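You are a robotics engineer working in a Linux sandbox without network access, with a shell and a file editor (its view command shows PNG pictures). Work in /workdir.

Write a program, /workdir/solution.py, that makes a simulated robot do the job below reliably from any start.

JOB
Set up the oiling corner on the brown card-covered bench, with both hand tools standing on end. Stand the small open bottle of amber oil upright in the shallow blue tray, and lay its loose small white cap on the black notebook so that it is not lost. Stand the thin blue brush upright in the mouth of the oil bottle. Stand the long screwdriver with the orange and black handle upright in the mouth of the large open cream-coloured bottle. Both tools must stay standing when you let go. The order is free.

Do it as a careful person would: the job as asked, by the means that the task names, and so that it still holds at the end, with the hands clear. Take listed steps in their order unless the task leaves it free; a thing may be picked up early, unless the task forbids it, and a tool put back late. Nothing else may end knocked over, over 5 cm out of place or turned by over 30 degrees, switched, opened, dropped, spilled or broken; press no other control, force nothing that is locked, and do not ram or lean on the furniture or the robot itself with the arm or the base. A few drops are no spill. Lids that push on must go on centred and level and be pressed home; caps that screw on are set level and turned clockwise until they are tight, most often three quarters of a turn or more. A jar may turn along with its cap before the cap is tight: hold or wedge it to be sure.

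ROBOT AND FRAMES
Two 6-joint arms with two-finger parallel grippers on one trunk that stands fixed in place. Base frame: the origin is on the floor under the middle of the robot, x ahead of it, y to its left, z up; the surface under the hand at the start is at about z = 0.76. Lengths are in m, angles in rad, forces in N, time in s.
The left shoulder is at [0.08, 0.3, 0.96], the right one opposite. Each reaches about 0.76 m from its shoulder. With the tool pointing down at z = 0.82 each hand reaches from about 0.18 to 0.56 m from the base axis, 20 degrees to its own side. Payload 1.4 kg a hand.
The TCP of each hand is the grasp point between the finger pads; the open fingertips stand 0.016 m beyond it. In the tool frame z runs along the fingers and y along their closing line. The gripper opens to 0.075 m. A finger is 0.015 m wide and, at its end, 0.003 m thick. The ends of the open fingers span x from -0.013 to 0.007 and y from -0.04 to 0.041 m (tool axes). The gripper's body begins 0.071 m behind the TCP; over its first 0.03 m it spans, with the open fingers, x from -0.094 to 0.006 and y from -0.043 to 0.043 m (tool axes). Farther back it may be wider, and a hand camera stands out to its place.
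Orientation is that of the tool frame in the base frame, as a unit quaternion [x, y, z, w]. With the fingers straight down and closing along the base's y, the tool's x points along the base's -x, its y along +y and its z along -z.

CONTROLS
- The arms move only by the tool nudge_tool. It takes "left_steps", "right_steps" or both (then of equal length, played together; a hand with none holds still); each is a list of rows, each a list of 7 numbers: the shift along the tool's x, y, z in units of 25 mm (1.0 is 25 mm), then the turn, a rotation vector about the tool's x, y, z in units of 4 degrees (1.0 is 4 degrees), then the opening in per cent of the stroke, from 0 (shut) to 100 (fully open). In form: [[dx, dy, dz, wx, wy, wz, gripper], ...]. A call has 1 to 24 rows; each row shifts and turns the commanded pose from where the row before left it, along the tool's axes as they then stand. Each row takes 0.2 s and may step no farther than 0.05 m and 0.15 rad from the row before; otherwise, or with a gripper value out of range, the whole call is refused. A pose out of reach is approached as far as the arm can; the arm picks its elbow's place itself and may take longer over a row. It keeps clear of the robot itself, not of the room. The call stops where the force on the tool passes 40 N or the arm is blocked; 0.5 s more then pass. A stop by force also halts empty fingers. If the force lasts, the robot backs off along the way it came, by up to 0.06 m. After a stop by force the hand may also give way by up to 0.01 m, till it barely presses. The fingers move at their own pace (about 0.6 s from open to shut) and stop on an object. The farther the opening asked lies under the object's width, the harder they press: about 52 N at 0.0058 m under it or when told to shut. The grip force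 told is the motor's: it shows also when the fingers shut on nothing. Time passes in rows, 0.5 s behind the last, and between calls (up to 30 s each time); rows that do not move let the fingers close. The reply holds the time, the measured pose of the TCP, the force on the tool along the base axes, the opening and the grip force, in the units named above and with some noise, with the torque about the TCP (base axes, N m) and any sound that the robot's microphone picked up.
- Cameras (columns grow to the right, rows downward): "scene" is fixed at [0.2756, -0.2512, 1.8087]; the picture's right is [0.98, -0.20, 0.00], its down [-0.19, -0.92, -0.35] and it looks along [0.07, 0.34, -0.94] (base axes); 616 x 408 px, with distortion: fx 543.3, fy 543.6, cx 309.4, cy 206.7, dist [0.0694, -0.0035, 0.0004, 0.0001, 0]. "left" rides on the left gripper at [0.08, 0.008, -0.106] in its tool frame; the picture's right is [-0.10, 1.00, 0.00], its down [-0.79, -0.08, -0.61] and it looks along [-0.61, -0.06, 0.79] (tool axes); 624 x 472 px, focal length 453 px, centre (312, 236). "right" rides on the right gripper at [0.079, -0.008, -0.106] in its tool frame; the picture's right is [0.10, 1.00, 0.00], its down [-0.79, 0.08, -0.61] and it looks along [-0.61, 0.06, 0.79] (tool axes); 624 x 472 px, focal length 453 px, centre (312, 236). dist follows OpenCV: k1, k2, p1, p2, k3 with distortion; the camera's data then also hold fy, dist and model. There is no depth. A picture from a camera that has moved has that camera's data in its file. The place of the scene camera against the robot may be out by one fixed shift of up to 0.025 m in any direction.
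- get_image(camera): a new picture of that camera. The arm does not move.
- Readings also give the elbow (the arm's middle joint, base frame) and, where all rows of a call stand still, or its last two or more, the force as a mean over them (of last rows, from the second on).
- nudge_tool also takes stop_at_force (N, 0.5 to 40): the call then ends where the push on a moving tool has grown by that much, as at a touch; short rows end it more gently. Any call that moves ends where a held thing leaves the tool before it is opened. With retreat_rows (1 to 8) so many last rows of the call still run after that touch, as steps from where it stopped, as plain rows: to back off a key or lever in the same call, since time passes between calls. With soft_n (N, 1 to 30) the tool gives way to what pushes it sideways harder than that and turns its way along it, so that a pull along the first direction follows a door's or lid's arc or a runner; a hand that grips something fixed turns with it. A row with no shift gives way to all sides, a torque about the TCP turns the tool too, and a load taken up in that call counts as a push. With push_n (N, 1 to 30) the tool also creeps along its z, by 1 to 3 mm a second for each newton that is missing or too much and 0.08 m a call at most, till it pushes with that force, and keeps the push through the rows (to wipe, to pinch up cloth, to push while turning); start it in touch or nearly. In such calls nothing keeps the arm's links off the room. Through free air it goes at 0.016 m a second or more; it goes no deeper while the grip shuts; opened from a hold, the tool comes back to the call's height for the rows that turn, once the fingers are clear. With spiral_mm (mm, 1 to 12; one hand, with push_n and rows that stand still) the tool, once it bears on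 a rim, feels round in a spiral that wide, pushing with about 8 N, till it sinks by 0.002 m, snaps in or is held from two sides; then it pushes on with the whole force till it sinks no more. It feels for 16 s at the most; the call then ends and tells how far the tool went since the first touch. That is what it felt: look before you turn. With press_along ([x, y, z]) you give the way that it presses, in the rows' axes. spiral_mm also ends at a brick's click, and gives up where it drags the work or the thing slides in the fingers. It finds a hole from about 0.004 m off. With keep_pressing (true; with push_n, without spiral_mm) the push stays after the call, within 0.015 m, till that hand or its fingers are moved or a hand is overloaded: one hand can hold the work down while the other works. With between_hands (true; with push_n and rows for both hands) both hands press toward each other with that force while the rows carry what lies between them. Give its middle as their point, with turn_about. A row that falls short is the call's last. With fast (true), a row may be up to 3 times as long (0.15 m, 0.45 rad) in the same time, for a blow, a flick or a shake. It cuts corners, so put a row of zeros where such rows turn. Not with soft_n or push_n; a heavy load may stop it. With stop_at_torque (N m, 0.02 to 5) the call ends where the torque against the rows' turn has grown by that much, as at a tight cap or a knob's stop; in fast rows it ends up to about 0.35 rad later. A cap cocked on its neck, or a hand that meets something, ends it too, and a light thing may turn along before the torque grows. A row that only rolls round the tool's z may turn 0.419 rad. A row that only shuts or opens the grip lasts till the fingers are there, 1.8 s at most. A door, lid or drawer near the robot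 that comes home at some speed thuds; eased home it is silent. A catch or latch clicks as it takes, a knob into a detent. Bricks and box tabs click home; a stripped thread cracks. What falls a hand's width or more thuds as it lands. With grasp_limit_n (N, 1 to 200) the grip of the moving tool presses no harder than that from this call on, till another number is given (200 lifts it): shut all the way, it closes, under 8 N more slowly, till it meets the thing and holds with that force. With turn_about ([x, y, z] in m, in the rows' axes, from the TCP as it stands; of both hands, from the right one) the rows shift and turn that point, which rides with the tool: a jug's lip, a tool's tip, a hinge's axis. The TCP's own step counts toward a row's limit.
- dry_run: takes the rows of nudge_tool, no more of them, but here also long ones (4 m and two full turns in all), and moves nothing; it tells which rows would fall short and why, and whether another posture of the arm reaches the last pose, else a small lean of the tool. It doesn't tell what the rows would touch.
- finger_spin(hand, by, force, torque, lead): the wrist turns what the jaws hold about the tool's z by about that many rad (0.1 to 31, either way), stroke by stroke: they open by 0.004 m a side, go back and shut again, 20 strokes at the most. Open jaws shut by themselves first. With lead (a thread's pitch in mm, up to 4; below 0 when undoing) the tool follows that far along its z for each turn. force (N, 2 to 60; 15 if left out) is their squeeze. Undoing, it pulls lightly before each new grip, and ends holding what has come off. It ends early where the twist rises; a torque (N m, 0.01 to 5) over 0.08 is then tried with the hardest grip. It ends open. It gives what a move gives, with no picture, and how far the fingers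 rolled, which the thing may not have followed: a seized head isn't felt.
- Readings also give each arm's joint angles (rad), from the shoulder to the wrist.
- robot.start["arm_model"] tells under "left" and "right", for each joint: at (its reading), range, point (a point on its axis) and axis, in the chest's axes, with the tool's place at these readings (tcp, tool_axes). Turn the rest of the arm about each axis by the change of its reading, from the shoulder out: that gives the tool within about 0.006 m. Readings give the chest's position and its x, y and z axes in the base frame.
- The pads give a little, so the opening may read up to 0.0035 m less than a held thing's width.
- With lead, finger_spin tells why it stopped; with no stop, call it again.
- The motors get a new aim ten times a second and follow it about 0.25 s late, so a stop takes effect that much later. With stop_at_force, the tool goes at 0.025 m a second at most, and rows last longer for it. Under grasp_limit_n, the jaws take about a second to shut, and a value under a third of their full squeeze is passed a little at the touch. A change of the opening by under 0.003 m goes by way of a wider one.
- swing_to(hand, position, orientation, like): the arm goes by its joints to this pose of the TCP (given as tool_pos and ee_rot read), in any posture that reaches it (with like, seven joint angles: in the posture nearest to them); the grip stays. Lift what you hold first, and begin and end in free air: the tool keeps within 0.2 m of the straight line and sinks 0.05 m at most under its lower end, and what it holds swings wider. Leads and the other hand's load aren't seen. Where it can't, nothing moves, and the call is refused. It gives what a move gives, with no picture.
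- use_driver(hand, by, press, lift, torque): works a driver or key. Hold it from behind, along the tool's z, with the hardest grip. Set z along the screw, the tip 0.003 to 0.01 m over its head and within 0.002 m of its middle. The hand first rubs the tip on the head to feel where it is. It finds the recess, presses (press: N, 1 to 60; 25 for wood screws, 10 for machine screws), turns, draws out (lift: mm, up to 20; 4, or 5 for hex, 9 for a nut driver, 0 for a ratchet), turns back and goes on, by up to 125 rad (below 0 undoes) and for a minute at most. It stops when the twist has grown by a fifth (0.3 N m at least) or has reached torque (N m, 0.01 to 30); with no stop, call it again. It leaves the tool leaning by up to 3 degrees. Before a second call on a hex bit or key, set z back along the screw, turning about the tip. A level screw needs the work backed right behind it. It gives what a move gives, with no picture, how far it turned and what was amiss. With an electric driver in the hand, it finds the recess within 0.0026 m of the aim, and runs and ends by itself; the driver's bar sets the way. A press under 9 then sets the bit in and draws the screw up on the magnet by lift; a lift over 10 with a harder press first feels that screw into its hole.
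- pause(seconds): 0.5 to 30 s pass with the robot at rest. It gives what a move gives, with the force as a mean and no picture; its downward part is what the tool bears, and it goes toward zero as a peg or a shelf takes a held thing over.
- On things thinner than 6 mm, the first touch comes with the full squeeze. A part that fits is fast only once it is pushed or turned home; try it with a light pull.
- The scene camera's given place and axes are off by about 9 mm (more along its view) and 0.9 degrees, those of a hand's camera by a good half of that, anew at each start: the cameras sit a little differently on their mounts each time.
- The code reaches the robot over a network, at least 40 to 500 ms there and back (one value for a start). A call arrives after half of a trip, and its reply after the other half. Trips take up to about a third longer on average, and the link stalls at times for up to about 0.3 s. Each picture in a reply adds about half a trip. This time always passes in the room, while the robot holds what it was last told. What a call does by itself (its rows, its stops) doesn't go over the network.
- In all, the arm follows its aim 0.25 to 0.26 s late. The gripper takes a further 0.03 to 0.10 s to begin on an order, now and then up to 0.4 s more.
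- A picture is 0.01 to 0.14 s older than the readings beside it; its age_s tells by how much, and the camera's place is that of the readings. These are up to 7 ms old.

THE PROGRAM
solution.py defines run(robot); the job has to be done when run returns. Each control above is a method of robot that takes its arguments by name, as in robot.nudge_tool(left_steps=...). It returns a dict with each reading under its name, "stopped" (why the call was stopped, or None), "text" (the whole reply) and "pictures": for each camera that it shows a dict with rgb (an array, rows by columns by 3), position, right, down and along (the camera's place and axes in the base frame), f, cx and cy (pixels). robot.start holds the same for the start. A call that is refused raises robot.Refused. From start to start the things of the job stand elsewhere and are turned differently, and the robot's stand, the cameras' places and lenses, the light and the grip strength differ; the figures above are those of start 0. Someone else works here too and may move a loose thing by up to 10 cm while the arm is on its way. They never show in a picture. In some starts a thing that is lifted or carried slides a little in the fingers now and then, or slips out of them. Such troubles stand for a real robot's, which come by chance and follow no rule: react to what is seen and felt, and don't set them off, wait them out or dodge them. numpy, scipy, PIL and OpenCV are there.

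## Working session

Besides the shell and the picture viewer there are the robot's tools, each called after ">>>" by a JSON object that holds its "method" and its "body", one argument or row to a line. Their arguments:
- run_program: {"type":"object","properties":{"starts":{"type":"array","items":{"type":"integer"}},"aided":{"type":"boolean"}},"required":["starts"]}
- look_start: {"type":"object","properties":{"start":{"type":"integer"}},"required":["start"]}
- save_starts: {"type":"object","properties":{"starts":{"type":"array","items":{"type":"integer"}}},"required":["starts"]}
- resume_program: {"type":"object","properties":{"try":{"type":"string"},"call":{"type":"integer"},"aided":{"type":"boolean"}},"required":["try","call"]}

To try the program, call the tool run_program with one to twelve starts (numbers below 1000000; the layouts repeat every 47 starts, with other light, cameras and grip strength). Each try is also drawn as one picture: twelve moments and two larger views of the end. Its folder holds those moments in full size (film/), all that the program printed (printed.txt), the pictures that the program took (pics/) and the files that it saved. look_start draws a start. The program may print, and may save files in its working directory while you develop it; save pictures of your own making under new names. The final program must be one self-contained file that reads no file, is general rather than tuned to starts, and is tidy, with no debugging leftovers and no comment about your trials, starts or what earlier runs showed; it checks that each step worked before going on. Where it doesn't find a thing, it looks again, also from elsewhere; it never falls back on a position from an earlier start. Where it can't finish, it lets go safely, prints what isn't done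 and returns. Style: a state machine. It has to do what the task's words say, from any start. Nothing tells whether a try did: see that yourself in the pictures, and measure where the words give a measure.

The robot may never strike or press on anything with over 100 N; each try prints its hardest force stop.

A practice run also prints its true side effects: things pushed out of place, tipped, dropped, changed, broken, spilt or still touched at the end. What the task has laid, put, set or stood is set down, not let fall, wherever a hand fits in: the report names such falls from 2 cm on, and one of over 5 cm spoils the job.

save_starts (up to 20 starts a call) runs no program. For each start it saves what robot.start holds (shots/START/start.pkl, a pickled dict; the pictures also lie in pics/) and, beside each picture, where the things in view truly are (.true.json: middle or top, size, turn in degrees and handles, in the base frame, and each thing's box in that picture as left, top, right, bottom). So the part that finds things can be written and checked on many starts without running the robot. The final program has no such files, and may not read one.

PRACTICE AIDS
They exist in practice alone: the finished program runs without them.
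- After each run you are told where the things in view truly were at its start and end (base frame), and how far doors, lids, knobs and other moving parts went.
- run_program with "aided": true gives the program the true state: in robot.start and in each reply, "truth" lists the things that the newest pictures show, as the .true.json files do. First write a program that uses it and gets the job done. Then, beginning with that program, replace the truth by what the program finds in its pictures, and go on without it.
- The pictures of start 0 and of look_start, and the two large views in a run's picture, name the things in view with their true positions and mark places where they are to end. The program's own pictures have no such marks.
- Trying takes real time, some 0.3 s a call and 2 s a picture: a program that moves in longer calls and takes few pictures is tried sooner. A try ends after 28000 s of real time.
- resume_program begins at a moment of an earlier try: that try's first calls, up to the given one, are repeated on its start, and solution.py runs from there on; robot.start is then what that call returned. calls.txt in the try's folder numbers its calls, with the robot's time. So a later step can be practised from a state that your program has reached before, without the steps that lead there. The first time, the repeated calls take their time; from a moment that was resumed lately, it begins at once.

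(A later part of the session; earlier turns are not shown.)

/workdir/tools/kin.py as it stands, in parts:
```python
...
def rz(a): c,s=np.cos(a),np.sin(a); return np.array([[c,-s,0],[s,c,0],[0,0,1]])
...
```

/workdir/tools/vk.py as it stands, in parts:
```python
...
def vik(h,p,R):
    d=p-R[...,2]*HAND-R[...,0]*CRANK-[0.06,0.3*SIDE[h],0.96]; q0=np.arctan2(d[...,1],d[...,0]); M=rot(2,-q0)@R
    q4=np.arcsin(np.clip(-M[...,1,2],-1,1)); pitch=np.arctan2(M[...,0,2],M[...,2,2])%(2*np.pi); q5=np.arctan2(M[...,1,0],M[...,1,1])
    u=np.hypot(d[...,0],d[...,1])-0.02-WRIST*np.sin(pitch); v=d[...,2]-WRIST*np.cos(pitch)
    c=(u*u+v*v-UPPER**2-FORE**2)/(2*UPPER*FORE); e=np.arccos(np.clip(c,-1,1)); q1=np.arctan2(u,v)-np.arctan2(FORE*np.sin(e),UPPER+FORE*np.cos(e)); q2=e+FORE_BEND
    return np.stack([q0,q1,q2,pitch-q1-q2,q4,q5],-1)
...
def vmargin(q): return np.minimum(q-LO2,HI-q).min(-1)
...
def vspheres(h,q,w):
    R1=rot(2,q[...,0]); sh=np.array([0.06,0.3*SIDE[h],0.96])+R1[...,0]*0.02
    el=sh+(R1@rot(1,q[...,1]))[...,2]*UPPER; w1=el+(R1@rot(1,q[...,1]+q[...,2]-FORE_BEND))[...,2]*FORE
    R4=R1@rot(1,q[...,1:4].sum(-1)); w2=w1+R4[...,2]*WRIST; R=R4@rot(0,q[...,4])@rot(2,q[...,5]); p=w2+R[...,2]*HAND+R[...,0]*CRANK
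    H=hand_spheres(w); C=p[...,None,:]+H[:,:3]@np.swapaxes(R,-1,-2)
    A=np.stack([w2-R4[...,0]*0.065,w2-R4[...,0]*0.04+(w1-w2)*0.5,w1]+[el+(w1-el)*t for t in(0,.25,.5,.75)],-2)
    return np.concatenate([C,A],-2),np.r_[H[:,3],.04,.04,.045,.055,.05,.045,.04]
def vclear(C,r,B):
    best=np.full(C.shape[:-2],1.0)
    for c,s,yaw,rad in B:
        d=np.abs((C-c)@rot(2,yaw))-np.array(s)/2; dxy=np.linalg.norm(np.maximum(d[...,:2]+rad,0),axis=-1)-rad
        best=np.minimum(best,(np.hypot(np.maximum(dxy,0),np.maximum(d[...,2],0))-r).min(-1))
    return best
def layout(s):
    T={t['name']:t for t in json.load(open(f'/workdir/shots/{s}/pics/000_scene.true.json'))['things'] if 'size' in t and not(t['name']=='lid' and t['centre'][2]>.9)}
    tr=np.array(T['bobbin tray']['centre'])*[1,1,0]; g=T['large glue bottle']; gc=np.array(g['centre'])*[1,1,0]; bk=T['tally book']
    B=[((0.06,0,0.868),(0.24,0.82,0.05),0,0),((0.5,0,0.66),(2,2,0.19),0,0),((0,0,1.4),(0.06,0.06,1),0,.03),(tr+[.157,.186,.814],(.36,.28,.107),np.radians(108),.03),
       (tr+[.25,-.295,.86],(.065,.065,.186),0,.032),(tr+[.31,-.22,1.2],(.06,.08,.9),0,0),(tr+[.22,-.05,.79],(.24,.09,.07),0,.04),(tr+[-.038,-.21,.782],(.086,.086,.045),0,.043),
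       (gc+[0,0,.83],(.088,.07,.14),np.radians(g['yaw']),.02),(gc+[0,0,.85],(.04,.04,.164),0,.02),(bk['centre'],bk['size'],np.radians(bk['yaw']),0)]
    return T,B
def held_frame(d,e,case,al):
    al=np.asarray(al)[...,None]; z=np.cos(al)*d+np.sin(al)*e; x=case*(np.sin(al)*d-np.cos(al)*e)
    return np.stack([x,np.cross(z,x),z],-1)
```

```bash
cd /workdir/tools; cat e4.py e5.py calib0.py edge.py ident.py fitmodel.py fing.py feas.py ov.py
```

```text
CAL={'left':np.array([-0.006,0.00102,0.01864,-0.0068,-0.03837,0.00132,0.00676,-0.00342,0.00679,0.00845,-0.01101,0.00401,0.00189,-0.0014,0.00228]),'right':np.array([-0.00948,0.00845,0.03619,0.01911,0.04479,0.03334,0.00181,0.00153,-0.00273,0.00458,-0.01051,-0.00423,0.01,0.00807,0.00765])}
def tocmd(h,p,R):
    q=ik(h,np.array(p)-CAL[h][12:],R); assert q is not None,p
    return fk(h,q-CAL[h][:6])
def true(e,h):
    p,R=fk(h,ik(h,*e.pose(h))+CAL[h][:6]); return p+CAL[h][12:],R
def J(e,h,p,R,**k): return e.jmove(h,*tocmd(h,p,R),**k)
def L(e,h,p,R,**k): return e.lmove(h,*tocmd(h,p,R),**k)
def rep(e,h,tag,names=()):
    p,R=true(e,h); print(tag,'p',p,'w',e.last[h+'_width'],'gf',e.last[h+'_gripper_force'],'F',e.last[h+'_ft_force'],'stop',e.last['stopped'])
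    if names:
        for t in e.pic('scene',dict(e.last))['truth']:
            if t['name'] in names: print('    ',{k:v for k,v in t.items() if k in('name','centre','tilt','yaw','foot_top_z')})
def frame(d,e,case,al):
    z=np.cos(al)*d+np.sin(al)*e; x=case*(np.sin(al)*d-np.cos(al)*e); return np.stack([x,np.cross(z,x),z],1)
def touch(e,h,p,R,f):
    ok=L(e,h,p,R,step=0.002,stop_at_force=f)
    if not ok: e.cmd[h]=e.pose(h)
def observe(e,X,B,rng,n=2):
    S=spheres('right',ik('right',*e.cmd['right'])); got=0
    for it in range(100000):
        if got>=n: break
        p=rng.uniform([0.25,-0.2,0.85],[0.62,0.35,1.15]); R=tool_R(rng.uniform(-2.2,0.5),np.radians(rng.uniform(0,70)),np.radians(rng.uniform(-15,15)))
        u,z=pix('left',p,R,X)
        if not(free_px(u,40).all() and z.max()<0.33 and z.min()>0.15): continue
        q=ik('left',p,R); q0=ik('left',*e.cmd['left'])
        if margin(q)<0.1 or not path_ok('left',q0,q,B,0.025): continue
        if min((np.linalg.norm(A[:,None,:3]-S[None,:,:3],axis=2)-A[:,None,3]-S[None,:,3]).min() for A in[spheres('left',q0+(q-q0)*t) for t in np.linspace(0,1,8)])<0.03: continue
        c=p+R@CAM['left'][0]; ts=np.linspace(0,0.85,20)[:,None]
        if min((np.linalg.norm((c+(x-c)*ts)[:,None]-S[None,:,:3],axis=2)-S[None,:,3]).min() for x in X[:2])<0: continue
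        e.jmove('left',p,R); e.pic('left',dict(e.last)); got+=1
def run(robot):
    global VERB
    e=Ex(robot); d=np.radians; T={t['name']:t for t in robot.start['truth'] if 'size' in t}; up=np.array([0,0,1.]); B=boxes(robot.start['truth']); rng=np.random.default_rng(0)
    try:
        e.lmove('right',[0.36,-0.3,1.0]); e.lmove('left',[0.3,0.3,1.0])
        h='left'; c=np.array(T['lid']['centre']); R=tool_R(d(-60)); J(e,h,c+up*.08,R); e.pic(h,dict(e.last)); e.setgrip(h,65); L(e,h,c+up*.02,R); rep(e,h,'above cap')
        touch(e,h,c-up*.004,R,5); rep(e,h,'touch'); p=true(e,h)[0]; L(e,h,np.r_[c[:2],p[2]+.002],R); rep(e,h,'backed')
        e.setgrip(h,0,grasp_limit_n=15); rep(e,h,'shut'); L(e,h,c+up*.08,R); e.pic(h,dict(e.last)); rep(e,h,'lift',['lid'])
        b=np.array(T['tally book']['centre'])+[0.02,0,0]; J(e,h,b+up*.08,R); L(e,h,b+up*.035,R); touch(e,h,b+up*.01,R,5); rep(e,h,'set'); e.setgrip(h,65); L(e,h,b+up*.12,R); e.setgrip(h,100); J(e,h,[0.3,0.35,1.0],tool_R(0)); rep(e,h,'done',['lid'])
        h='right'; o=np.r_[T['small oil bottle']['centre'][:2],0.850]; R=tool_R(d(-10),d(22)); G=-R[:,2]*0.006
        J(e,h,o+up*.1-R[:,2]*.03,R); e.pic(h,dict(e.last)); e.setgrip(h,65); L(e,h,o+G-R[:,2]*.04,R); e.pic(h,dict(e.last)); L(e,h,o+G,R,step=.008); rep(e,h,'at neck')
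        e.setgrip(h,0,grasp_limit_n=25); rep(e,h,'shut'); L(e,h,o+G+up*.05,R,step=.008); e.pic(h,dict(e.last)); rep(e,h,'lift',['small oil bottle'])
        L(e,h,o+G+up*.1+[-0.01,0.03,0],R,step=.01); t=np.r_[T['bobbin tray']['centre'][:2],0.853]; R2=tool_R(d(10),d(22))
        L(e,h,[0.53,-0.03,0.95],R2,step=.012); L(e,h,t+up*.09,R2,step=.012); L(e,h,t+G+up*.012,R2,step=.012); e.pic(h,dict(e.last)); rep(e,h,'above tray',['small oil bottle'])
        touch(e,h,t+G-up*.012,R2,5); rep(e,h,'set',['small oil bottle']); e.setgrip(h,65); L(e,h,t+up*.09,R2); e.pic(h,dict(e.last)); J(e,h,[0.3,-0.15,1.0],tool_R(d(50))); rep(e,h,'done',['small oil bottle'])
        oil=[x for x in e.pic('scene',dict(e.last))['truth'] if x['name']=='small oil bottle'][0]; B.append((oil['centre'],oil['size'],0))
        for n,gx,Lg,M,ztop,zend,al,psi,op,gz in(('small lint brush',-.045,.1,oil['centre'],oil['foot_top_z'][1],0.872,70,-25,40,0.012),('cross screwdriver',-.055,.157,T['large glue bottle']['centre'],.932,0.975,75,-40,75,0.006)):
            t=T[n]; dv=rz(d(t['yaw']))[:,0]; G=np.array(t['centre'])+dv*gx; R=frame(dv,-up,-1,d(al)); g=np.array([0,0,gz]); P=G-R@g
            e.setgrip(h,100); J(e,h,P+up*.1,R); e.pic(h,dict(e.last)); e.setgrip(h,op); L(e,h,P+up*.04,R); e.pic(h,dict(e.last))
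            if gz>0.01:
                L(e,h,P+up*.01,R); touch(e,h,P-up*.01,R,5); rep(e,h,'touch'); P[2]=true(e,h)[0][2]+0.001
            L(e,h,P,R,step=.008); rep(e,h,'at '+n); e.setgrip(h,0,grasp_limit_n=200); rep(e,h,'shut'); L(e,h,P+up*.12,R); e.pic(h,dict(e.last)); rep(e,h,'lift',[n])
            Ri=frame(-up,rz(d(psi))[:,0],-1,d(al)); H=np.r_[M[:2],ztop+Lg+0.02]-Ri@g
            J(e,h,[0.3,-0.05,1.05],tool_R(d(60),d(20))); J(e,h,[0.36,0.02,1.13],Ri); L(e,h,H+up*.02,Ri); L(e,h,H,Ri); e.pic(h,dict(e.last)); rep(e,h,'hover',[n])
            X=np.array([np.r_[M[:2],ztop],np.r_[M[:2],ztop+.03],np.r_[M[:2],ztop+Lg]]); observe(e,X,B,rng)
            tt=[x for x in e.pic('left',dict(e.last))['truth'] if x['name']==n]; print(tt)
            E=np.r_[M[:2],zend]-Ri@g
            L(e,h,H-up*.04,Ri,step=.008); e.pic('left',dict(e.last)); L(e,h,E+up*.02,Ri,step=.008); rep(e,h,'in',[n]); e.pic('left',dict(e.last)); touch(e,h,E-up*(0.0 if gz>.01 else 0.025),Ri,5); rep(e,h,'seat',[n]); e.pic('left',dict(e.last))
            p=true(e,h)[0]; e.setgrip(h,op+10); e.pic('left',dict(e.last)); L(e,h,p-Ri[:,2]*.06,Ri,step=.01); e.pic('left',dict(e.last)); J(e,'left',[0.3,0.35,1.05],tool_R(0,.3)); L(e,h,p-Ri[:,2]*.06+up*.1,Ri); J(e,h,[0.3,-0.1,1.08],tool_R(d(30),d(30))); rep(e,h,'done',[n,'small oil bottle','large glue bottle'])
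    finally: e.save()
CAL={'left':np.array([-0.006,0.00102,0.01864,-0.0068,-0.03837,0.00132,0.00676,-0.00342,0.00679,0.00845,-0.01101,0.00401,0.00189,-0.0014,0.00228]),'right':np.array([-0.00948,0.00845,0.03619,0.01911,0.04479,0.03334,0.00181,0.00153,-0.00273,0.00458,-0.01051,-0.00423,0.01,0.00807,0.00765])}
def tocmd(h,p,R):
    q=ik(h,np.array(p)-CAL[h][12:],R); assert q is not None,p
    return fk(h,q-CAL[h][:6])
def true(e,h):
    p,R=fk(h,ik(h,*e.pose(h))+CAL[h][:6]); return p+CAL[h][12:],R
def J(e,h,p,R,**k): return e.jmove(h,*tocmd(h,p,R),**k)
def L(e,h,p,R,**k): return e.lmove(h,*tocmd(h,p,R),**k)
def rep(e,h,tag,names=()):
    p,R=true(e,h); print(tag,'p',p,'w',e.last[h+'_width'],'gf',e.last[h+'_gripper_force'],'F',e.last[h+'_ft_force'],'stop',e.last['stopped'])
    if names:
        for t in e.pic('scene',dict(e.last))['truth']:
            if t['name'] in names: print('    ',{k:v for k,v in t.items() if k in('name','centre','tilt','yaw','foot_top_z')})
def frame(d,e,case,al):
    z=np.cos(al)*d+np.sin(al)*e; x=case*(np.sin(al)*d-np.cos(al)*e); return np.stack([x,np.cross(z,x),z],1)
def touch(e,h,p,R,f):
    ok=L(e,h,p,R,step=0.002,stop_at_force=f)
    if not ok: e.cmd[h]=e.pose(h)
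def observe(e,X,B,rng,n=2):
    S=spheres('right',ik('right',*e.cmd['right'])); got=0
    for it in range(100000):
        if got>=n: break
        p=rng.uniform([0.25,-0.2,0.85],[0.62,0.35,1.15]); R=tool_R(rng.uniform(-2.2,0.5),np.radians(rng.uniform(0,70)),np.radians(rng.uniform(-15,15)))
        u,z=pix('left',p,R,X)
        if not(free_px(u,40).all() and z.max()<0.33 and z.min()>0.15): continue
        q=ik('left',p,R); q0=ik('left',*e.cmd['left'])
        if margin(q)<0.1 or not path_ok('left',q0,q,B,0.025): continue
        if min((np.linalg.norm(A[:,None,:3]-S[None,:,:3],axis=2)-A[:,None,3]-S[None,:,3]).min() for A in[spheres('left',q0+(q-q0)*t) for t in np.linspace(0,1,8)])<0.03: continue
        c=p+R@CAM['left'][0]; ts=np.linspace(0,0.85,20)[:,None]
        if min((np.linalg.norm((c+(x-c)*ts)[:,None]-S[None,:,:3],axis=2)-S[None,:,3]).min() for x in X[:2])<0: continue
        e.jmove('left',p,R); e.pic('left',dict(e.last)); got+=1

def settle(e,h,p,R,n=3):
    pd,Rd=tocmd(h,p,R)
    for i in range(n):
        pr,Rr=e.pose(h); pc,Rc=e.cmd[h]; print('   err',((pr-pd)*1e3).round(1),np.degrees(Rot.from_matrix(Rr@Rd.T).as_rotvec()).round(2))
        e.lmove(h,pc+pd-pr,Rd@Rr.T@Rc)
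    pr,Rr=e.pose(h); print('   err',((pr-pd)*1e3).round(1),np.degrees(Rot.from_matrix(Rr@Rd.T).as_rotvec()).round(2))
def sd(e):
    t=[x for x in e.pic('scene',dict(e.last))['truth'] if x['name']=='cross screwdriver'][0]; c=np.array(t['centre']); d=c-np.array(t['handles'][0]); d/=np.linalg.norm(d)
    print('    sd',c,'dir',d,'tilt',t['tilt'],t['yaw'],t['foot_top_z']); return c,d
def run(robot):
    e=Ex(robot); d=np.radians; up=np.array([0,0,1.]); h='right'; e.grip[h]=0; M=np.array([0.458,-0.124,0.932]); g=np.array([0,0,.006])
    try:
        Ri=frame(-up,rz(d(-40))[:,0],-1,d(80)); H=M+up*.177-Ri@g
        J(e,h,[0.3,-0.05,1.05],tool_R(d(60),d(20))); J(e,h,[0.33,-0.03,1.1],Ri); L(e,h,H,Ri); settle(e,h,H,Ri); e.pic(h,dict(e.last)); c,dv=sd(e)
        J(e,'left',[0.45,0.08,1.03],tool_R(d(-80),d(45))); e.pic('left',dict(e.last))
        H[:2]+=M[:2]-c[:2]
        for z in(.06,.105):
            L(e,h,H-up*z,Ri,step=.01); settle(e,h,H-up*z,Ri,2); c,dv=sd(e); H[:2]+=M[:2]-c[:2]
        e.pic('left',dict(e.last)); e.pic(h,dict(e.last))
        p0,R0=e.cmd[h]
        for k in range(1,10):
            e.lmove(h,p0-up*.005*k,step=.003); rep(e,h,'down %d'%k)
            if e.last[h+'_ft_force'][2]>12: break
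        sd(e); e.pic('left',dict(e.last)); e.lmove(h,e.cmd[h][0]+up*.004)
        p=true(e,h)[0]; e.setgrip(h,60); sd(e); e.setgrip(h,100); sd(e); e.pic('left',dict(e.last)); L(e,h,p-Ri[:,2]*.06,Ri,step=.01); e.last=robot.pause(seconds=3); e.pic('left',dict(e.last)); sd(e)
    finally: e.save()
from edge import *
from ident import load
def calibrated(run):
    P=pickle.load(open(run+'/poses.pkl','rb')); out={}
    for h in('right','left'):
        D=[d for d in P if d[0]==h]; mc=[];mR=[]
        for _,r,cmd,_,pos,R in D:
            p,Rt=fk(h,joints(h,r[h+'_joint angles'])); mc.append(Rt.T@(pos-p)); mR.append(Rt.T@R)
        mc=np.mean(mc,0); mR=Rot.from_matrix(mR).mean().as_matrix()
        def cam(x,pos,R,h=h,mc=mc,mR=mR):
            q=ik(h,pos-R@mR.T@mc,R@mR.T); p,R=fk(h,q+x[:6]); p=p+x[12:15]
            return p+R@(mc+x[6:9]),R@Rot.from_rotvec(x[9:12]).as_matrix()@mR
        def res(x):
            o=[]
            for d in D:
                pc,Rc=cam(x,d[4],d[5]); pt,Rt=d[3]; X=np.array([0.39,0.03,0.77])
                o.append(np.r_[(Rc@Rt.T@(X-pt)+pc-X)*2000,5*np.degrees(Rot.from_matrix(Rc@Rt.T).as_rotvec())])
            return np.r_[np.ravel(o),x/np.r_[[.05]*6,[.004]*3,[.006]*3,[.003]*3]]
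        x=least_squares(res,np.zeros(15),loss='soft_l1').x
        out[h]=(lambda p,x=x,cam=cam:cam(x,np.array(p['position']),camR(p)),mc+x[6:9],Rot.from_rotvec(x[9:12]).as_matrix()@mR)
    return out
def slab(p,pose,origin,ex,ey,w,hh,res):
    X=origin+(np.arange(w)-w/2+.5)[None,:,None]*res*np.array(ex)+(np.arange(hh)-hh/2+.5)[:,None,None]*res*np.array(ey)
    u=(proj(p,X.reshape(-1,3),*pose)-0.5).reshape(hh,w,2).astype(np.float32)
    im=cv2.remap(np.ascontiguousarray(p['rgb'][:,:,::-1]),u[...,0],u[...,1],cv2.INTER_CUBIC)
    st=int(round(0.01/res))
    im[hh//2%st::st,::4]=(0,255,0); im[::4,w//2%st::st]=(0,255,0); im[hh//2,::2]=(0,0,255); im[::2,w//2]=(0,0,255)
    return im
import sys,pickle,cv2,numpy as np
sys.path.insert(0,'/workdir/tools')
from kin import *
from ov import *
from scipy.ndimage import map_coordinates
from scipy.optimize import least_squares
exec(open('/workdir/tools/expcol.py').read())
np.set_printoptions(precision=4,suppress=True,linewidth=200)
def rrect(a,b,r,z,n=7):
    out=[]
    for k,(sx,sy) in enumerate([(1,1),(-1,1),(-1,-1),(1,-1)]):
        t=np.linspace(0,np.pi/2,n)+k*np.pi/2
        out.append(np.stack([sx*(a/2-r)+r*np.cos(t),sy*(b/2-r)+r*np.sin(t),0*t+z],1))
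    return np.vstack(out)
def ring(r,z,n=48): t=np.arange(n)*2*np.pi/n; return np.stack([r*np.cos(t),r*np.sin(t),0*t+z],1)
def xring(r,x,n=32): return ring(r,x,n)[:,[2,0,1]]
def contour(P,uv,step=4):
    idx=cv2.convexHull(uv.astype(np.float32),returnPoints=False)[:,0]
    a,b=idx,np.roll(idx,-1); d=uv[b]-uv[a]; L=np.linalg.norm(d,axis=1); cum=np.r_[0,np.cumsum(L)]
    s=np.arange(step/2,cum[-1],step); k=np.searchsorted(cum,s,'right')-1; t=(s-cum[k])/L[k]
    n=np.stack([d[k,1],-d[k,0]],1)/L[k,None]
    return a[k],b[k],t,n
def search(F,u,n,rng):
    s=np.arange(-rng-1,rng+1.01,0.5); pts=u[:,None]+n[:,None]*s[None,:,None]-0.5
    pr=np.stack([map_coordinates(F[...,c],[pts[...,1],pts[...,0]],order=1,mode='nearest') for c in range(F.shape[2])],-1)
    g=pr[:,:-2]-pr[:,2:]
    g=g[...,0] if F.shape[2]==1 else np.linalg.norm(g,axis=2)
    k=np.clip((g*np.exp(-0.5*(s[1:-1]/(1.5*rng))**2)).argmax(1),1,g.shape[1]-2); i=np.arange(len(u))
    a,b,c=g[i,k-1],g[i,k],g[i,k+1]; off=np.clip(0.5*(a-c)/np.minimum(a-2*b+c,-1e-9),-1,1)
    return s[1:-1][k]+off*0.5,b
def fingermask(h):
    m=np.zeros((472,624),np.uint8)
    P=[np.array([[182,150],[205,155],[185,375],[305,385],[305,445],[405,445],[405,190],[430,172],[450,180],[490,245],[624,385],[624,472],[0,472],[0,320],[135,215]])]
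    if h=='left': P=[np.array([[195,200],[225,205],[228,472],[0,472],[0,400],[160,255]]),np.array([[437,183],[465,180],[510,235],[624,335],[624,472],[335,472],[335,440],[465,435]])]
    cv2.fillPoly(m,P,1); return m
from edge import *
def shapes(k):
    return {'bobbin tray':np.vstack([rrect(k[0],k[1],k[2],0.777),rrect(k[0],k[1],k[2],0.7755),rrect(k[3],k[4],k[5],0.7612)]),
     'lid':np.vstack([ring(k[6],0.775),ring(k[6],0.761)]),
     'masking tape roll':np.vstack([ring(0.043,0.805),ring(0.043,0.760)]),
     'tally book':np.vstack([rrect(.150,.21,.001,.774)+[0.0025,0,0],rrect(.150,.21,.001,.761)+[0.0025,0,0]]),
     'small lint brush':np.vstack([xring(0.0045,-0.0555),xring(0.0045,0.030)])@ry(np.radians(-2)).T+[0,0,0.767]}
K0=np.array([0.11,0.075,0.008,0.104,0.069,0.006,0.014])
def place(P,t,d=(0,0,0)): return P@rz(np.radians(t['yaw'])+d[2]).T+[t['centre'][0]+d[0],t['centre'][1]+d[1],0]
def feats(p):
    L=np.log(cv2.GaussianBlur(p['rgb'].astype(np.float32),(0,0),0.7)+8)
    return {'bobbin tray':(L[...,2]-L[...,0])[...,None],'small lint brush':(L[...,2]-L[...,0])[...,None],'lid':(L[...,2])[...,None],'masking tape roll':(L[...,1]*1.3-L[...,0])[...,None]*3,'tally book':-L[...,:1]}
def measure(p,h,T,S,pos,R,rng,names,D=None):
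    F=feats(p); m=fingermask(h); obs=[]
    for n in names:
        P=place(S[n],T[n],D[n] if D else (0,0,0))
        if (((P-pos)@R)[:,2]<0.03).any(): continue
        uv=proj(p,P,pos,R); a,b,t,nn=contour(P,uv,3)
        za,zb=[((P[i]-pos)@R)[:,2] for i in(a,b)]; t=t*za/(t*za+(1-t)*zb)
        X=P[a]*(1-t[:,None])+P[b]*t[:,None]; u=proj(p,X,pos,R)
        ok=(u[:,0]>6)&(u[:,0]<618)&(u[:,1]>6)&(u[:,1]<466)
        ok[ok]&=m[u[ok,1].astype(int),u[ok,0].astype(int)]==0
        if n in('lid','masking tape roll'): ok&=X[:,2]>P[:,2].max()-1e-4
        if ok.sum()<5: continue
        d,g=search(F[n],u[ok],nn[ok],rng); good=g>0.04
        obs.append((n,a[ok][good],b[ok][good],t[ok][good],(u[ok]+nn[ok]*d[:,None])[good],nn[ok][good]))
    return obs
def resid(p,obs,T,S,pos,R,D=None):
    out=[]
    for n,a,b,t,u,nn in obs:
        P=place(S[n],T[n],D[n] if D else (0,0,0)); X=P[a]*(1-t[:,None])+P[b]*t[:,None]
        out.append(((proj(p,X,pos,R)-u)*nn).sum(1))
    return np.concatenate(out)
def solve(p,h,T,S,names,D=None,init=None):
    pos0,R0=np.array(p['position']),camR(p); x=np.zeros(6)
    ap=lambda x:(pos0+x[:3],Rot.from_rotvec(x[3:]).as_matrix()@R0)
    if init is None:
        F=feats(p)['bobbin tray'][...,0]; F=np.clip((F-0.1)/0.15,-1,1)*(F<0.9)*(1-fingermask(h))
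        uv=proj(p,place(S['bobbin tray'],T['bobbin tray'])); m=np.zeros((472,624),np.uint8); cv2.fillConvexPoly(m,cv2.convexHull(uv.astype(np.int32)),1)
        tm=(2*m.astype(np.float32)-cv2.dilate(m,np.ones((21,21))).astype(np.float32))
        sc=cv2.matchTemplate(np.pad(F,70).astype(np.float32),tm,cv2.TM_CCORR); j,i=np.unravel_index(sc.argmax(),sc.shape)
        c=uv.mean(0); r0=np.r_[(c-[312,236])/453,1]; r1=np.r_[(c+[i-70,j-70]-[312,236])/453,1]
        x[3:]=R0@np.cross(r1/np.linalg.norm(r1),r0/np.linalg.norm(r0)); sched=[(12,names[:2]),(8,names[:2]),(8,names),(4,names),(2.5,names),(2.5,names)]
    else: x=init.copy(); sched=[(2.5,names)]*2
    for rng,nm in sched:
        obs=measure(p,h,T,S,*ap(x),rng,nm,D)
        x=least_squares(lambda x:np.r_[resid(p,obs,T,S,*ap(x),D),x[:3]/0.03,x[3:]/0.1],x,loss='cauchy',f_scale=max(rng/6,0.4),x_scale=0.01).x
    return x,ap(x),obs
def load(run):
    log=pickle.load(open(run+'/log.pkl','rb')); T={t['name']:t for t in log[0][1]['truth'] if 'size' in t}
    V=[(l[0],l[1]['pictures'][l[0]],l[3],l[2]) for l in log[1:] if l[0] in('left','right')]
    return T,V
if __name__=='__main__':
    T,V=load(sys.argv[1]); S=shapes(K0); names=['bobbin tray','lid','masking tape roll','tally book']
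    sel=[v for i,v in enumerate(V) if i<26 or 34<=i<54]
    res=[solve(p,h,T,S,names) for h,p,r,c in sel]
    xs=np.array([r[0] for r in res]); k=K0.copy(); D={n:np.zeros(3) for n in names}
    for it in range(8):
        def f(z):
            S=shapes(z[:7]); DD={n:z[7+3*i:10+3*i] for i,n in enumerate(names)}
            return np.r_[np.concatenate([resid(v[1],r[2],T,S,*r[1],DD) for v,r in zip(sel,res)]),(z[7:].reshape(-1,3)/[1e-4,1e-4,1e-3]).ravel(),(z[:2]-K0[:2])/2e-5]
        z=least_squares(f,np.r_[k,np.concatenate([D[n] for n in names])],loss='soft_l1',f_scale=0.5,x_scale=0.001).x
        k=z[:7]; D={n:z[7+3*i:10+3*i] for i,n in enumerate(names)}; S=shapes(k)
        res=[solve(v[1],v[0],T,S,names,D,r[0]) for v,r in zip(sel,res)]
    print(k,D)
    for v,r in zip(sel,res):
        e=resid(v[1],r[2],T,S,*r[1],D); print(v[0][0],joints(v[0],v[2][v[0]+'_joint angles']).round(2),(r[0][:3]*1000).round(1),np.degrees(r[0][3:]).round(2),len(e),'%.2f %.2f'%(np.median(np.abs(e)),(np.abs(e)<1).mean()))
    pickle.dump([(v[0],v[2],v[3],r[1],np.array(v[1]['position']),camR(v[1])) for v,r in zip(sel,res)],open(sys.argv[1]+'/poses.pkl','wb'))
    cv2.imwrite('viz/a.png',grid([draw(v[1],T.values(),*r[1]) for v,r in list(zip(sel,res))[::8]]))
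from edge import *
P=pickle.load(open(sys.argv[1]+'/poses.pkl','rb'))
def grav(h,q):
    p,R,pts,ax=chain(h,q); b,sh,el,w1,w2,_=pts
    masses=[(1.4,(sh+el)/2,1),(1.0,(el+w1)/2,2),(0.45,(w1+w2)/2,3),(0.4,w2,4),(0.7,w2+R[:,2]*0.06+R[:,0]*0.01,5)]
    return np.array([sum(np.dot(np.cross(c-pts[j],[0,0,-9.81*m]),ax[j]) for m,c,k in masses if k>=j) for j in range(6)])
for h in('right','left'):
    D=[d for d in P if d[0]==h]
    if not D: continue
    mc=[];mR=[]
    for _,r,cmd,_,pos,R in D:
        p,Rt=fk(h,joints(h,r[h+'_joint angles'])); mc.append(Rt.T@(pos-p)); mR.append(Rt.T@R)
    mc=np.mean(mc,0); mR=Rot.from_matrix(mR).mean().as_matrix(); print(h,mc,'\n',mR.T)
    Q=[ik(h,pos-R@mR.T@mc,R@mR.T) for _,_,_,_,pos,R in D]
    QC=[ik(h,*d[2][h]) for d in D]
    G=[grav(h,q) for q in Q]
    def res(x,mode):
        out=[]
        for i,(d,q,g) in enumerate(zip(D,Q,G)):
            dq=x[:6].copy()
            if 'c' in mode: dq+=x[12:18]*g
            if 'b' in mode: dq+=x[18:24]*np.sign(QC[i]-QC[i-1])
            if 'e' in mode: dq+=x[24:30]*(QC[i]-q)
            if 's' in mode: dq+=x[30:36]*(q-np.mean(Q,0))
            p,R=fk(h,q+dq)
            if 't' in mode: p=p+x[36:39]
            pc=p+R@(mc+x[6:9]); Rc=R@Rot.from_rotvec(x[9:12]).as_matrix()@mR
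            pt,Rt=d[3]; X=np.array([0.39,0.03,0.77])
            out.append(np.r_[(Rc@Rt.T@(X-pt)+pc-X)*1000,np.degrees(Rot.from_matrix(Rc@Rt.T).as_rotvec())])
        return np.array(out)
    for mode in ('','c','t','b','e','s','ct','cb','ce','cbt'):
        r=least_squares(lambda x:np.r_[(res(x,mode)/[.5,.5,.5,.2,.2,.2]).ravel(),x[:24]/0.1,x[24:]/1],np.zeros(39),loss='soft_l1')
        x=r.x; print('%4s'%mode,res(x,mode).std(0).round(2),'off',np.degrees(x[:6]).round(2),'cam',(x[6:9]*1e3).round(1),np.degrees(x[9:12]).round(2))
        for k,sl,sc in(('c',slice(12,18),57.3),('b',slice(18,24),57.3),('e',slice(24,30),1),('s',slice(30,36),1),('t',slice(36,39),1000)):
            if k in mode: print('        ',k,(x[sl]*sc).round(3))
from edge import *
mount={'right':(np.array([0.08,-0.0078,-0.1071]),np.array([[0.0984,0.9951,-0.0001],[-0.7873,0.0778,-0.6117],[-0.6087,0.0603,0.7911]]).T),'left':(np.array([0.0791,0.0076,-0.1062]),np.array([[-0.0968,0.9953,0.0007],[-0.7873,-0.0761,-0.6119],[-0.609,-0.0597,0.7909]]).T)}
pics=[]; ms={'left':[],'right':[]}
for s in range(39):
    d=pickle.load(open(f'../shots/{s}/start.pkl','rb'))
    for h in('left','right'):
        p=d['pictures'][h]; pt,Rt=fk(h,joints(h,d['arm_model'][h]['at'])); c=Rt.T@(p['position']-pt); M=Rt.T@camR(p); pics.append((h,p,c,M,s)); ms[h].append(np.r_[c,M.T.ravel(),p['f'],p['cx'],p['cy']])
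for h in ms: print(h,np.mean(ms[h],0),np.std(ms[h],0))
def finger(k,w,s):
    return np.array([[x,s*(w/2+y),z] for x,y,z in[(k[0],k[1],k[2]),(k[0],k[3],k[2]),(k[4],k[1],k[2]),(k[4],k[3],k[2]),(k[0],k[5],-0.012),(k[0],k[6],-0.012),(k[7],k[5],-0.012),(k[7],k[6],-0.012)]])
K=np.array([0.007,0,0.016,0.003,-0.003,0.0005,0.008,-0.03])
def pose(c,M,x): return c+x[:3],Rot.from_rotvec(x[3:]).as_matrix()@M
def meas(p,ps,rng,k):
    F=-np.log(cv2.GaussianBlur(p['rgb'].astype(np.float32),(0,0),0.7).max(2)+30)[...,None]; obs=[]
    for s in(-1,1):
        P=finger(k,0.075,s); a,b,t,n=contour(P,proj(p,P,*ps),1.5); X=P[a]*(1-t[:,None])+P[b]*t[:,None]; ok=X[:,2]>-0.006
        u=proj(p,X,*ps)[ok]; d,g=search(F,u,n[ok],rng); good=g>0.05
        obs.append((s,a[ok][good],b[ok][good],t[ok][good],(u+n[ok]*d[:,None])[good],n[ok][good]))
    return obs
def res(p,obs,ps,k): return np.concatenate([((proj(p,finger(k,0.075,s)[a]*(1-t[:,None])+finger(k,0.075,s)[b]*t[:,None],*ps)-u)*n).sum(1) for s,a,b,t,u,n in obs])
def fit(p,c,M,k,x,sched):
    for rng in sched:
        obs=meas(p,pose(c,M,x),rng,k)
        x=least_squares(lambda x:np.r_[res(p,obs,pose(c,M,x),k),x[:3]/0.004,x[3:]/0.005],x,loss='soft_l1',f_scale=max(0.5,rng/8),x_scale=0.003).x
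    return x,obs
R=[fit(p,c,M,K,np.zeros(6),(25,20,12,6,3)) for h,p,c,M,s in pics]; k=K.copy()
for it in range(6):
    good=[i for i,r in enumerate(R) if len(r[1][0][1])>30 and len(r[1][1][1])>30 and np.median(np.abs(res(pics[i][1],r[1],pose(*pics[i][2:4],r[0]),k)))<0.8]
    m=np.mean([R[i][0] for i in good],0)
    k=least_squares(lambda k:np.r_[np.concatenate([res(pics[i][1],R[i][1],pose(*pics[i][2:4],R[i][0]),k) for i in good]),(k-K)/np.array([1e-5,1e-4,1e-5,1e-4,1e-3,1e-3,1e-3,1e-3])],k,loss='soft_l1',f_scale=0.5,x_scale=0.001).x
    R=[fit(p,c,M,k,r[0],(3,2.5)) for (h,p,c,M,s),r in zip(pics,R)]
    print(len(good),k*1e3,m*1e3,np.std([R[i][0] for i in good],0)*1e3)
for i in(0,1): print(pics[i][0],R[i][0]*1e3,np.median(np.abs(res(pics[i][1],R[i][1],pose(*pics[i][2:4],R[i][0]),k))))
ims=[]
for i in(0,1,2,3,4,5):
    h,p,c,M,s=pics[i]; ps=pose(c,M,R[i][0]); im=cv2.resize(p['rgb'][:,:,::-1],None,fx=3,fy=3,interpolation=cv2.INTER_CUBIC)
    for sd in(-1,1):
        uv=proj(p,finger(k,0.075,sd),*ps)*3; cv2.polylines(im,[cv2.convexHull(uv.astype(np.int32))],True,(0,255,0)); u=uv[0].astype(int); ims.append(im[u[1]-30:u[1]+270,u[0]-130:u[0]+130].copy())
cv2.imwrite('../viz/a.png',grid(ims,6))
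from vk import *
down=np.array([0,0,-1.]); psi=np.radians(np.arange(-180,180,5)); E=np.stack([np.cos(psi),np.sin(psi),0*psi],1)
def score(h,P,R,w,B):
    q=vik(h,P,R); return vmargin(q),vclear(*vspheres(h,q,w),B)
def comb(m,c): return np.minimum(m/0.1,c/0.01)
for s in range(39):
    T,B=layout(s); line='%2d'%s
    for n,gx,L,tgt,zend,w in(('cross screwdriver',-.055,.157,'large glue bottle',0.985,0.055),('small lint brush',-.045,.1,'bobbin tray',0.872,0.03)):
        t=T[n]; d=rot(2,np.radians(t['yaw']))[:,0]; G=np.array(t['centre'])+d*gx; best={}
        M=np.array(T[tgt]['centre']); ztop=0.932 if L>.12 else 0.861
        for h in SIDE:
          for case in(1,-1):
            for al in np.radians(np.arange(50,111,5)):
                for gam in(0,-.15,.15):
                    R=held_frame(d,Rot.from_rotvec(d*gam).apply(down),case,al); g=np.array([0,0,0.006 if L>.12 else 0.012])
                    sp=min(comb(*score(h,G-R@g+[0,0,dz],R,w,B)) for dz in(0,0.06))
                    if sp<=0: continue
                    Ri=held_frame(down,E,case,al)
                    si=np.min([comb(*score(h,np.r_[M[:2],z]-Ri@g,Ri,w,B)) for z in(zend,ztop+L+0.015)],0)
                    v=min(sp,si.max())-abs(gam)*2
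                    if v>best.get((h,case),(0,))[0]: best[(h,case)]=(v,np.degrees(al),np.degrees(psi[si.argmax()]))
        line+=' | %4d '%t['yaw']+' '.join(('%s%s%.1f/%3d/%4d'%(h[0],' BA'[c],*best[(h,c)]) if (h,c) in best else '-') for h in SIDE for c in(1,-1))
    o=np.array(T['small oil bottle']['centre']); tr=np.array(T['bobbin tray']['centre']); best=(0,0,0,'n')
    for h in SIDE:
      for tilt in np.radians(np.arange(-40,81,10)):
        R=rot(2,psi)@rot(1,np.pi-tilt)
        sp=np.min([comb(*score(h,np.r_[o[:2],z]+0*E,R,0.06,B)) for z in(0.845,0.9)],0); si=np.min([comb(*score(h,np.r_[tr[:2],z]+0*E,R,0.06,B)) for z in(0.845,0.9)],0)
        v=min(sp.max(),si.max())
        if v>best[0]: best=(v,np.degrees(tilt),np.degrees(psi[sp.argmax()]),h[0])
    print(line,'| oil %.1f/%d/%d%s'%best)
import sys,pickle,cv2,numpy as np
sys.path.insert(0,'/workdir/tools')
from kin import *
def camR(p): 
    M=np.stack([p['right'],p['down'],p['along']],1); u,_,v=np.linalg.svd(M); return u@v
def proj(p,X,pos=None,R=None):
    R=camR(p) if R is None else R; pos=np.array(p['position']) if pos is None else pos
    c=(np.atleast_2d(X)-pos)@R; x=c[:,:2]/c[:,2:]
    if 'dist' in p:
        k=p['dist']; r2=(x**2).sum(1,keepdims=True); x=x*(1+k[0]*r2+k[1]*r2**2)
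    return x*[p['f'],p.get('fy',p['f'])]+[p['cx'],p['cy']]
def circ(c,r,z): a=np.linspace(0,2*np.pi,40); return np.stack([c[0]+r*np.cos(a),c[1]+r*np.sin(a),0*a+z],1)
def rect(c,sx,sy,yaw,z): return np.array([[sx*a/2,sy*b/2,0] for a,b in[(1,1),(1,-1),(-1,-1),(-1,1),(1,1)]])@rz(np.radians(yaw)).T+[c[0],c[1],z]
def curves(things):
    out=[]
    for t in things:
        n=t['name']
        if 'size' not in t: continue
        c,s,z=t['centre'],t['size'],t['foot_top_z']
        if n in('lid','masking tape roll'): out.append(circ(c,s[0]/2,z[1]))
        elif n=='small oil bottle': out+= [circ(c,0.013,z[1]),circ(c,s[0]/2,z[0])]
        elif n in('bobbin tray','tally book'): out.append(rect(c,s[0],s[1],t['yaw'],z[1]))
        elif n=='large glue bottle': out+=[rect(c,s[0],s[1],t['yaw'],z[0]),rect(c,0.036,0.03,t['yaw'],z[1])]
        elif n in('small lint brush','cross screwdriver'): out.append(rect(c,s[0],s[1],t['yaw'],c[2]))
    return out
def draw(p,things,pos=None,R=None):
    im=np.ascontiguousarray(p['rgb'][:,:,::-1])
    for c in curves(things):
        RR=camR(p) if R is None else R
        if (((c-(p['position'] if pos is None else pos))@RR)[:,2]<0.01).any(): continue
        cv2.polylines(im,[np.round((proj(p,c,pos,R)-0.5)*16).astype(np.int32)],False,(0,255,0),1,cv2.LINE_AA,4)
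    return im
def grid(ims,cols=3):
    h=max(i.shape[0] for i in ims); w=max(i.shape[1] for i in ims)
    W=np.zeros((h*((len(ims)+cols-1)//cols),w*cols,3),np.uint8)
    for k,i in enumerate(ims): W[h*(k//cols):h*(k//cols)+i.shape[0],w*(k%cols):w*(k%cols)+i.shape[1]]=i
    return W
if __name__=='__main__':
    log=pickle.load(open(sys.argv[1]+'/log.pkl','rb'))
    things=log[0][1]['truth']; things=things['things'] if isinstance(things,dict) else things
    cv2.imwrite('viz/a.png',grid([draw(l[1]['pictures'][l[0]],things) for l in log[2:8]]))
```

View /workdir/start0/pics/000_scene.png

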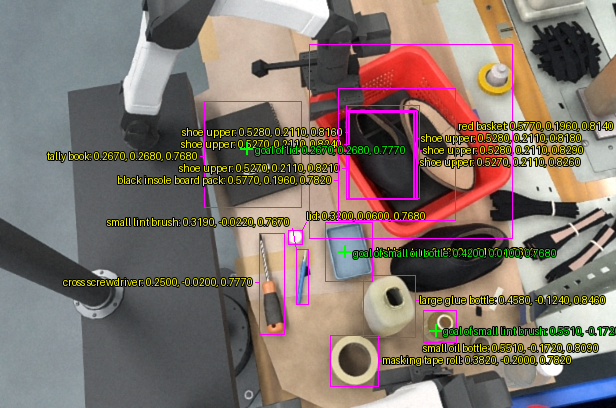

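```bash
cd /workdir; ls viz | head -80; ls runs/007_start0 runs/007_start0/pics | head -120; sed -n 85,140p runs/007_start0/calls.txt | cut -c1-160
```

```text
a.png
b.png
c.png
m0.png
m1.png
m2.png
m3.png
s0.png
runs/007_start0:
calls.txt
film
film.png
log.pkl
pics
printed.txt
solution.py

runs/007_start0/pics:
000_left.json
000_left.png
000_right.json
000_right.png
000_scene.json
000_scene.png
005_left.json
005_left.png
014_left.json
014_left.png
015_scene.json
015_scene.png
025_scene.json
025_scene.png
027_right.json
027_right.png
031_right.json
031_right.png
036_right.json
036_right.png
037_scene.json
037_scene.png
043_right.json
043_right.png
044_scene.json
044_scene.png
046_scene.json
046_scene.png
049_right.json
049_right.png
052_scene.json
052_scene.png
053_scene.json
053_scene.png
056_right.json
056_right.png
060_right.json
060_right.png
067_right.json
067_right.png
068_scene.json
068_scene.png
073_right.json
073_right.png
074_scene.json
074_scene.png
076_left.json
076_left.png
079_left.json
079_left.png
080_left.json
080_left.png
082_left.json
082_left.png
084_scene.json
084_scene.png
085_left.json
085_left.png
087_scene.json
087_scene.png
088_left.json
088_left.png
090_left.json
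090_left.png
092_left.json
092_left.png
098_scene.json
098_scene.png
101_right.json
101_right.png
105_right.json
105_right.png
109_right.json
109_right.png
110_scene.json
110_scene.png
85 116.7 s nudge_tool
86 116.8 s get_image
87 118.0 s nudge_tool
88 119.5 s nudge_tool
89 119.8 s get_image
90 121.8 s nudge_tool
91 123.3 s nudge_tool
92 125.4 s nudge_tool
93 125.6 s get_image
94 125.9 s get_image
95 127.7 s nudge_tool
```

```bash
cd /workdir/tools; cat > /tmp/t.py <<'E'
import sys; sys.path.insert(0,'/workdir/tools')
from vk import *
from kin import *
np.set_printoptions(precision=2,suppress=True)
T,B=layout(0); down=np.array([0,0,-1.])
for al in (75,80):
  for psi in range(-90,91,15):
    R=held_frame(down,rz(np.radians(psi))[:,0],-1,np.radians(al)); o=[]
    for z in (1.11,1.05,0.985):
        q=vik('right',np.array([.458,-.124,z])-R[:,2]*.006,R); o.append((round(float(vmargin(q)),2),round(float(vclear(*vspheres('right',q,.04),B)),3)))
    print(al,psi,o,q)
E
python /tmp/t.py; cat ../runs/007_start0/printed.txt | tail -20
```

```text
75 -90 [(-1.28, 0.078), (-1.19, 0.034), (-1.08, 0.003)] [ 0.73  1.48  0.24  2.61  0.81 -0.28]
75 -75 [(-1.2, 0.094), (-1.1, 0.058), (-0.99, 0.023)] [ 0.78  1.46  0.24  2.52  1.   -0.43]
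75 -60 [(-1.02, 0.12), (-0.71, 0.083), (-0.47, 0.034)] [ 0.82  1.12  0.85  2.    1.18 -0.7 ]
75 -45 [(-0.01, 0.126), (0.21, 0.083), (0.23, 0.034)] [ 0.84  0.7   1.53  1.1   1.3  -1.37]
75 -30 [(-0.22, 0.126), (-0.22, 0.083), (-0.22, 0.034)] [ 0.83  0.38  2.12 -0.04  1.23 -2.28]
75 -15 [(-0.67, 0.126), (-0.67, 0.083), (-0.67, 0.034)] [ 0.78  0.27  2.42 -0.63  0.98 -2.73]
75 0 [(-0.88, 0.126), (-0.88, 0.083), (-0.88, 0.034)] [ 0.68  0.19  2.59 -0.88  0.65 -2.94]
75 15 [(-1.01, 0.126), (-1.01, 0.083), (-1.01, 0.034)] [ 0.52  0.14  2.69 -0.99  0.25 -3.07]
75 30 [(-1.04, 0.126), (-1.04, 0.083), (-1.04, 0.034)] [ 0.34  0.14  2.7  -0.99 -0.17  3.09]
75 45 [(-0.91, 0.126), (-0.91, 0.083), (-0.91, 0.034)] [ 0.18  0.18  2.62 -0.91 -0.58  2.97]
75 60 [(-0.72, 0.126), (-0.72, 0.083), (-0.72, 0.034)] [ 0.07  0.25  2.45 -0.69 -0.93  2.78]
75 75 [(-0.34, 0.126), (-0.34, 0.083), (-0.34, 0.034)] [ 0.01  0.36  2.19 -0.19 -1.19  2.4 ]
75 90 [(0.21, 0.126), (0.23, 0.083), (0.23, 0.034)] [-0.01  0.62  1.65  0.88 -1.31  1.55]
80 -90 [(-1.37, 0.073), (-1.27, 0.028), (-1.16, -0.003)] [ 0.73  1.52  0.24  2.69  0.83 -0.19]
80 -75 [(-1.31, 0.088), (-1.21, 0.05), (-1.09, 0.019)] [ 0.78  1.5   0.24  2.63  1.03 -0.3 ]
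80 -60 [(-1.16, 0.112), (-0.87, 0.074), (-0.64, 0.031)] [ 0.82  1.21  0.78  2.18  1.23 -0.52]
80 -45 [(-0.05, 0.117), (0.15, 0.074), (0.15, 0.031)] [ 0.84  0.75  1.51  1.16  1.39 -1.28]
80 -30 [(-0.42, 0.117), (-0.42, 0.074), (-0.42, 0.031)] [ 0.83  0.43  2.2  -0.37  1.29 -2.48]
80 -15 [(-0.8, 0.117), (-0.8, 0.074), (-0.8, 0.031)] [ 0.78  0.35  2.46 -0.9   1.01 -2.86]
80 0 [(-0.94, 0.117), (-0.94, 0.074), (-0.94, 0.031)] [ 0.67  0.29  2.62 -1.12  0.66 -3.  ]
80 15 [(-1.04, 0.117), (-1.04, 0.074), (-1.04, 0.031)] [ 0.52  0.25  2.71 -1.21  0.26 -3.1 ]
80 30 [(-1.05, 0.117), (-1.05, 0.074), (-1.05, 0.031)] [ 0.34  0.25  2.72 -1.22 -0.18  3.11]
80 45 [(-0.96, 0.117), (-0.96, 0.074), (-0.96, 0.031)] [ 0.18  0.28  2.64 -1.14 -0.59  3.02]
80 60 [(-0.83, 0.117), (-0.83, 0.074), (-0.83, 0.031)] [ 0.07  0.34  2.49 -0.96 -0.95  2.89]
80 75 [(-0.53, 0.117), (-0.53, 0.074), (-0.53, 0.031)] [ 0.01  0.41  2.26 -0.52 -1.25  2.59]
80 90 [(0.14, 0.117), (0.14, 0.074), (0.14, 0.031)] [-0.    0.65  1.67  0.84 -1.4   1.55]
at cross screwdriver p [ 0.2517 -0.0756  0.7882] w 0.0559 gf 0.1 F [0.7, 0.3, 2.0] stop None
shut p [ 0.2506 -0.0763  0.787 ] w 0.0322 gf 52.0 F [-3.1, -2.1, 2.4] stop None
lift p [ 0.249  -0.0796  0.901 ] w 0.0322 gf 51.9 F [0.2, 1.2, -2.5] stop None
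     {'name': 'cross screwdriver', 'centre': [0.246, -0.027, 0.891], 'yaw': 93.0, 'tilt': 7, 'foot_top_z': [0.873, 0.909]}
/workdir/runs/007_start0
Traceback (most recent call last):
  File "solution.py", line 168, in run
    J(e,h,[0.3,-0.05,1.05],tool_R(d(60),d(20))); J(e,h,[0.36,0.02,1.13],Ri); L(e,h,H+up*.02,Ri); L(e,h,H,Ri); e.pic(h,dict(e.last)); rep(e,h,'hover',[n])
                                                 ~^^^^^^^^^^^^^^^^^^^^^^^^^
  File "solution.py", line 120, in J
    def J(e,h,p,R,**k): return e.jmove(h,*tocmd(h,p,R),**k)
                                          ~~~~~^^^^^^^
  File "solution.py", line 116, in tocmd
    q=ik(h,np.array(p)-CAL[h][12:],R); assert q is not None,p
                                              ^^^^^^^^^^^^^
AssertionError: [0.36, 0.02, 1.13]
```

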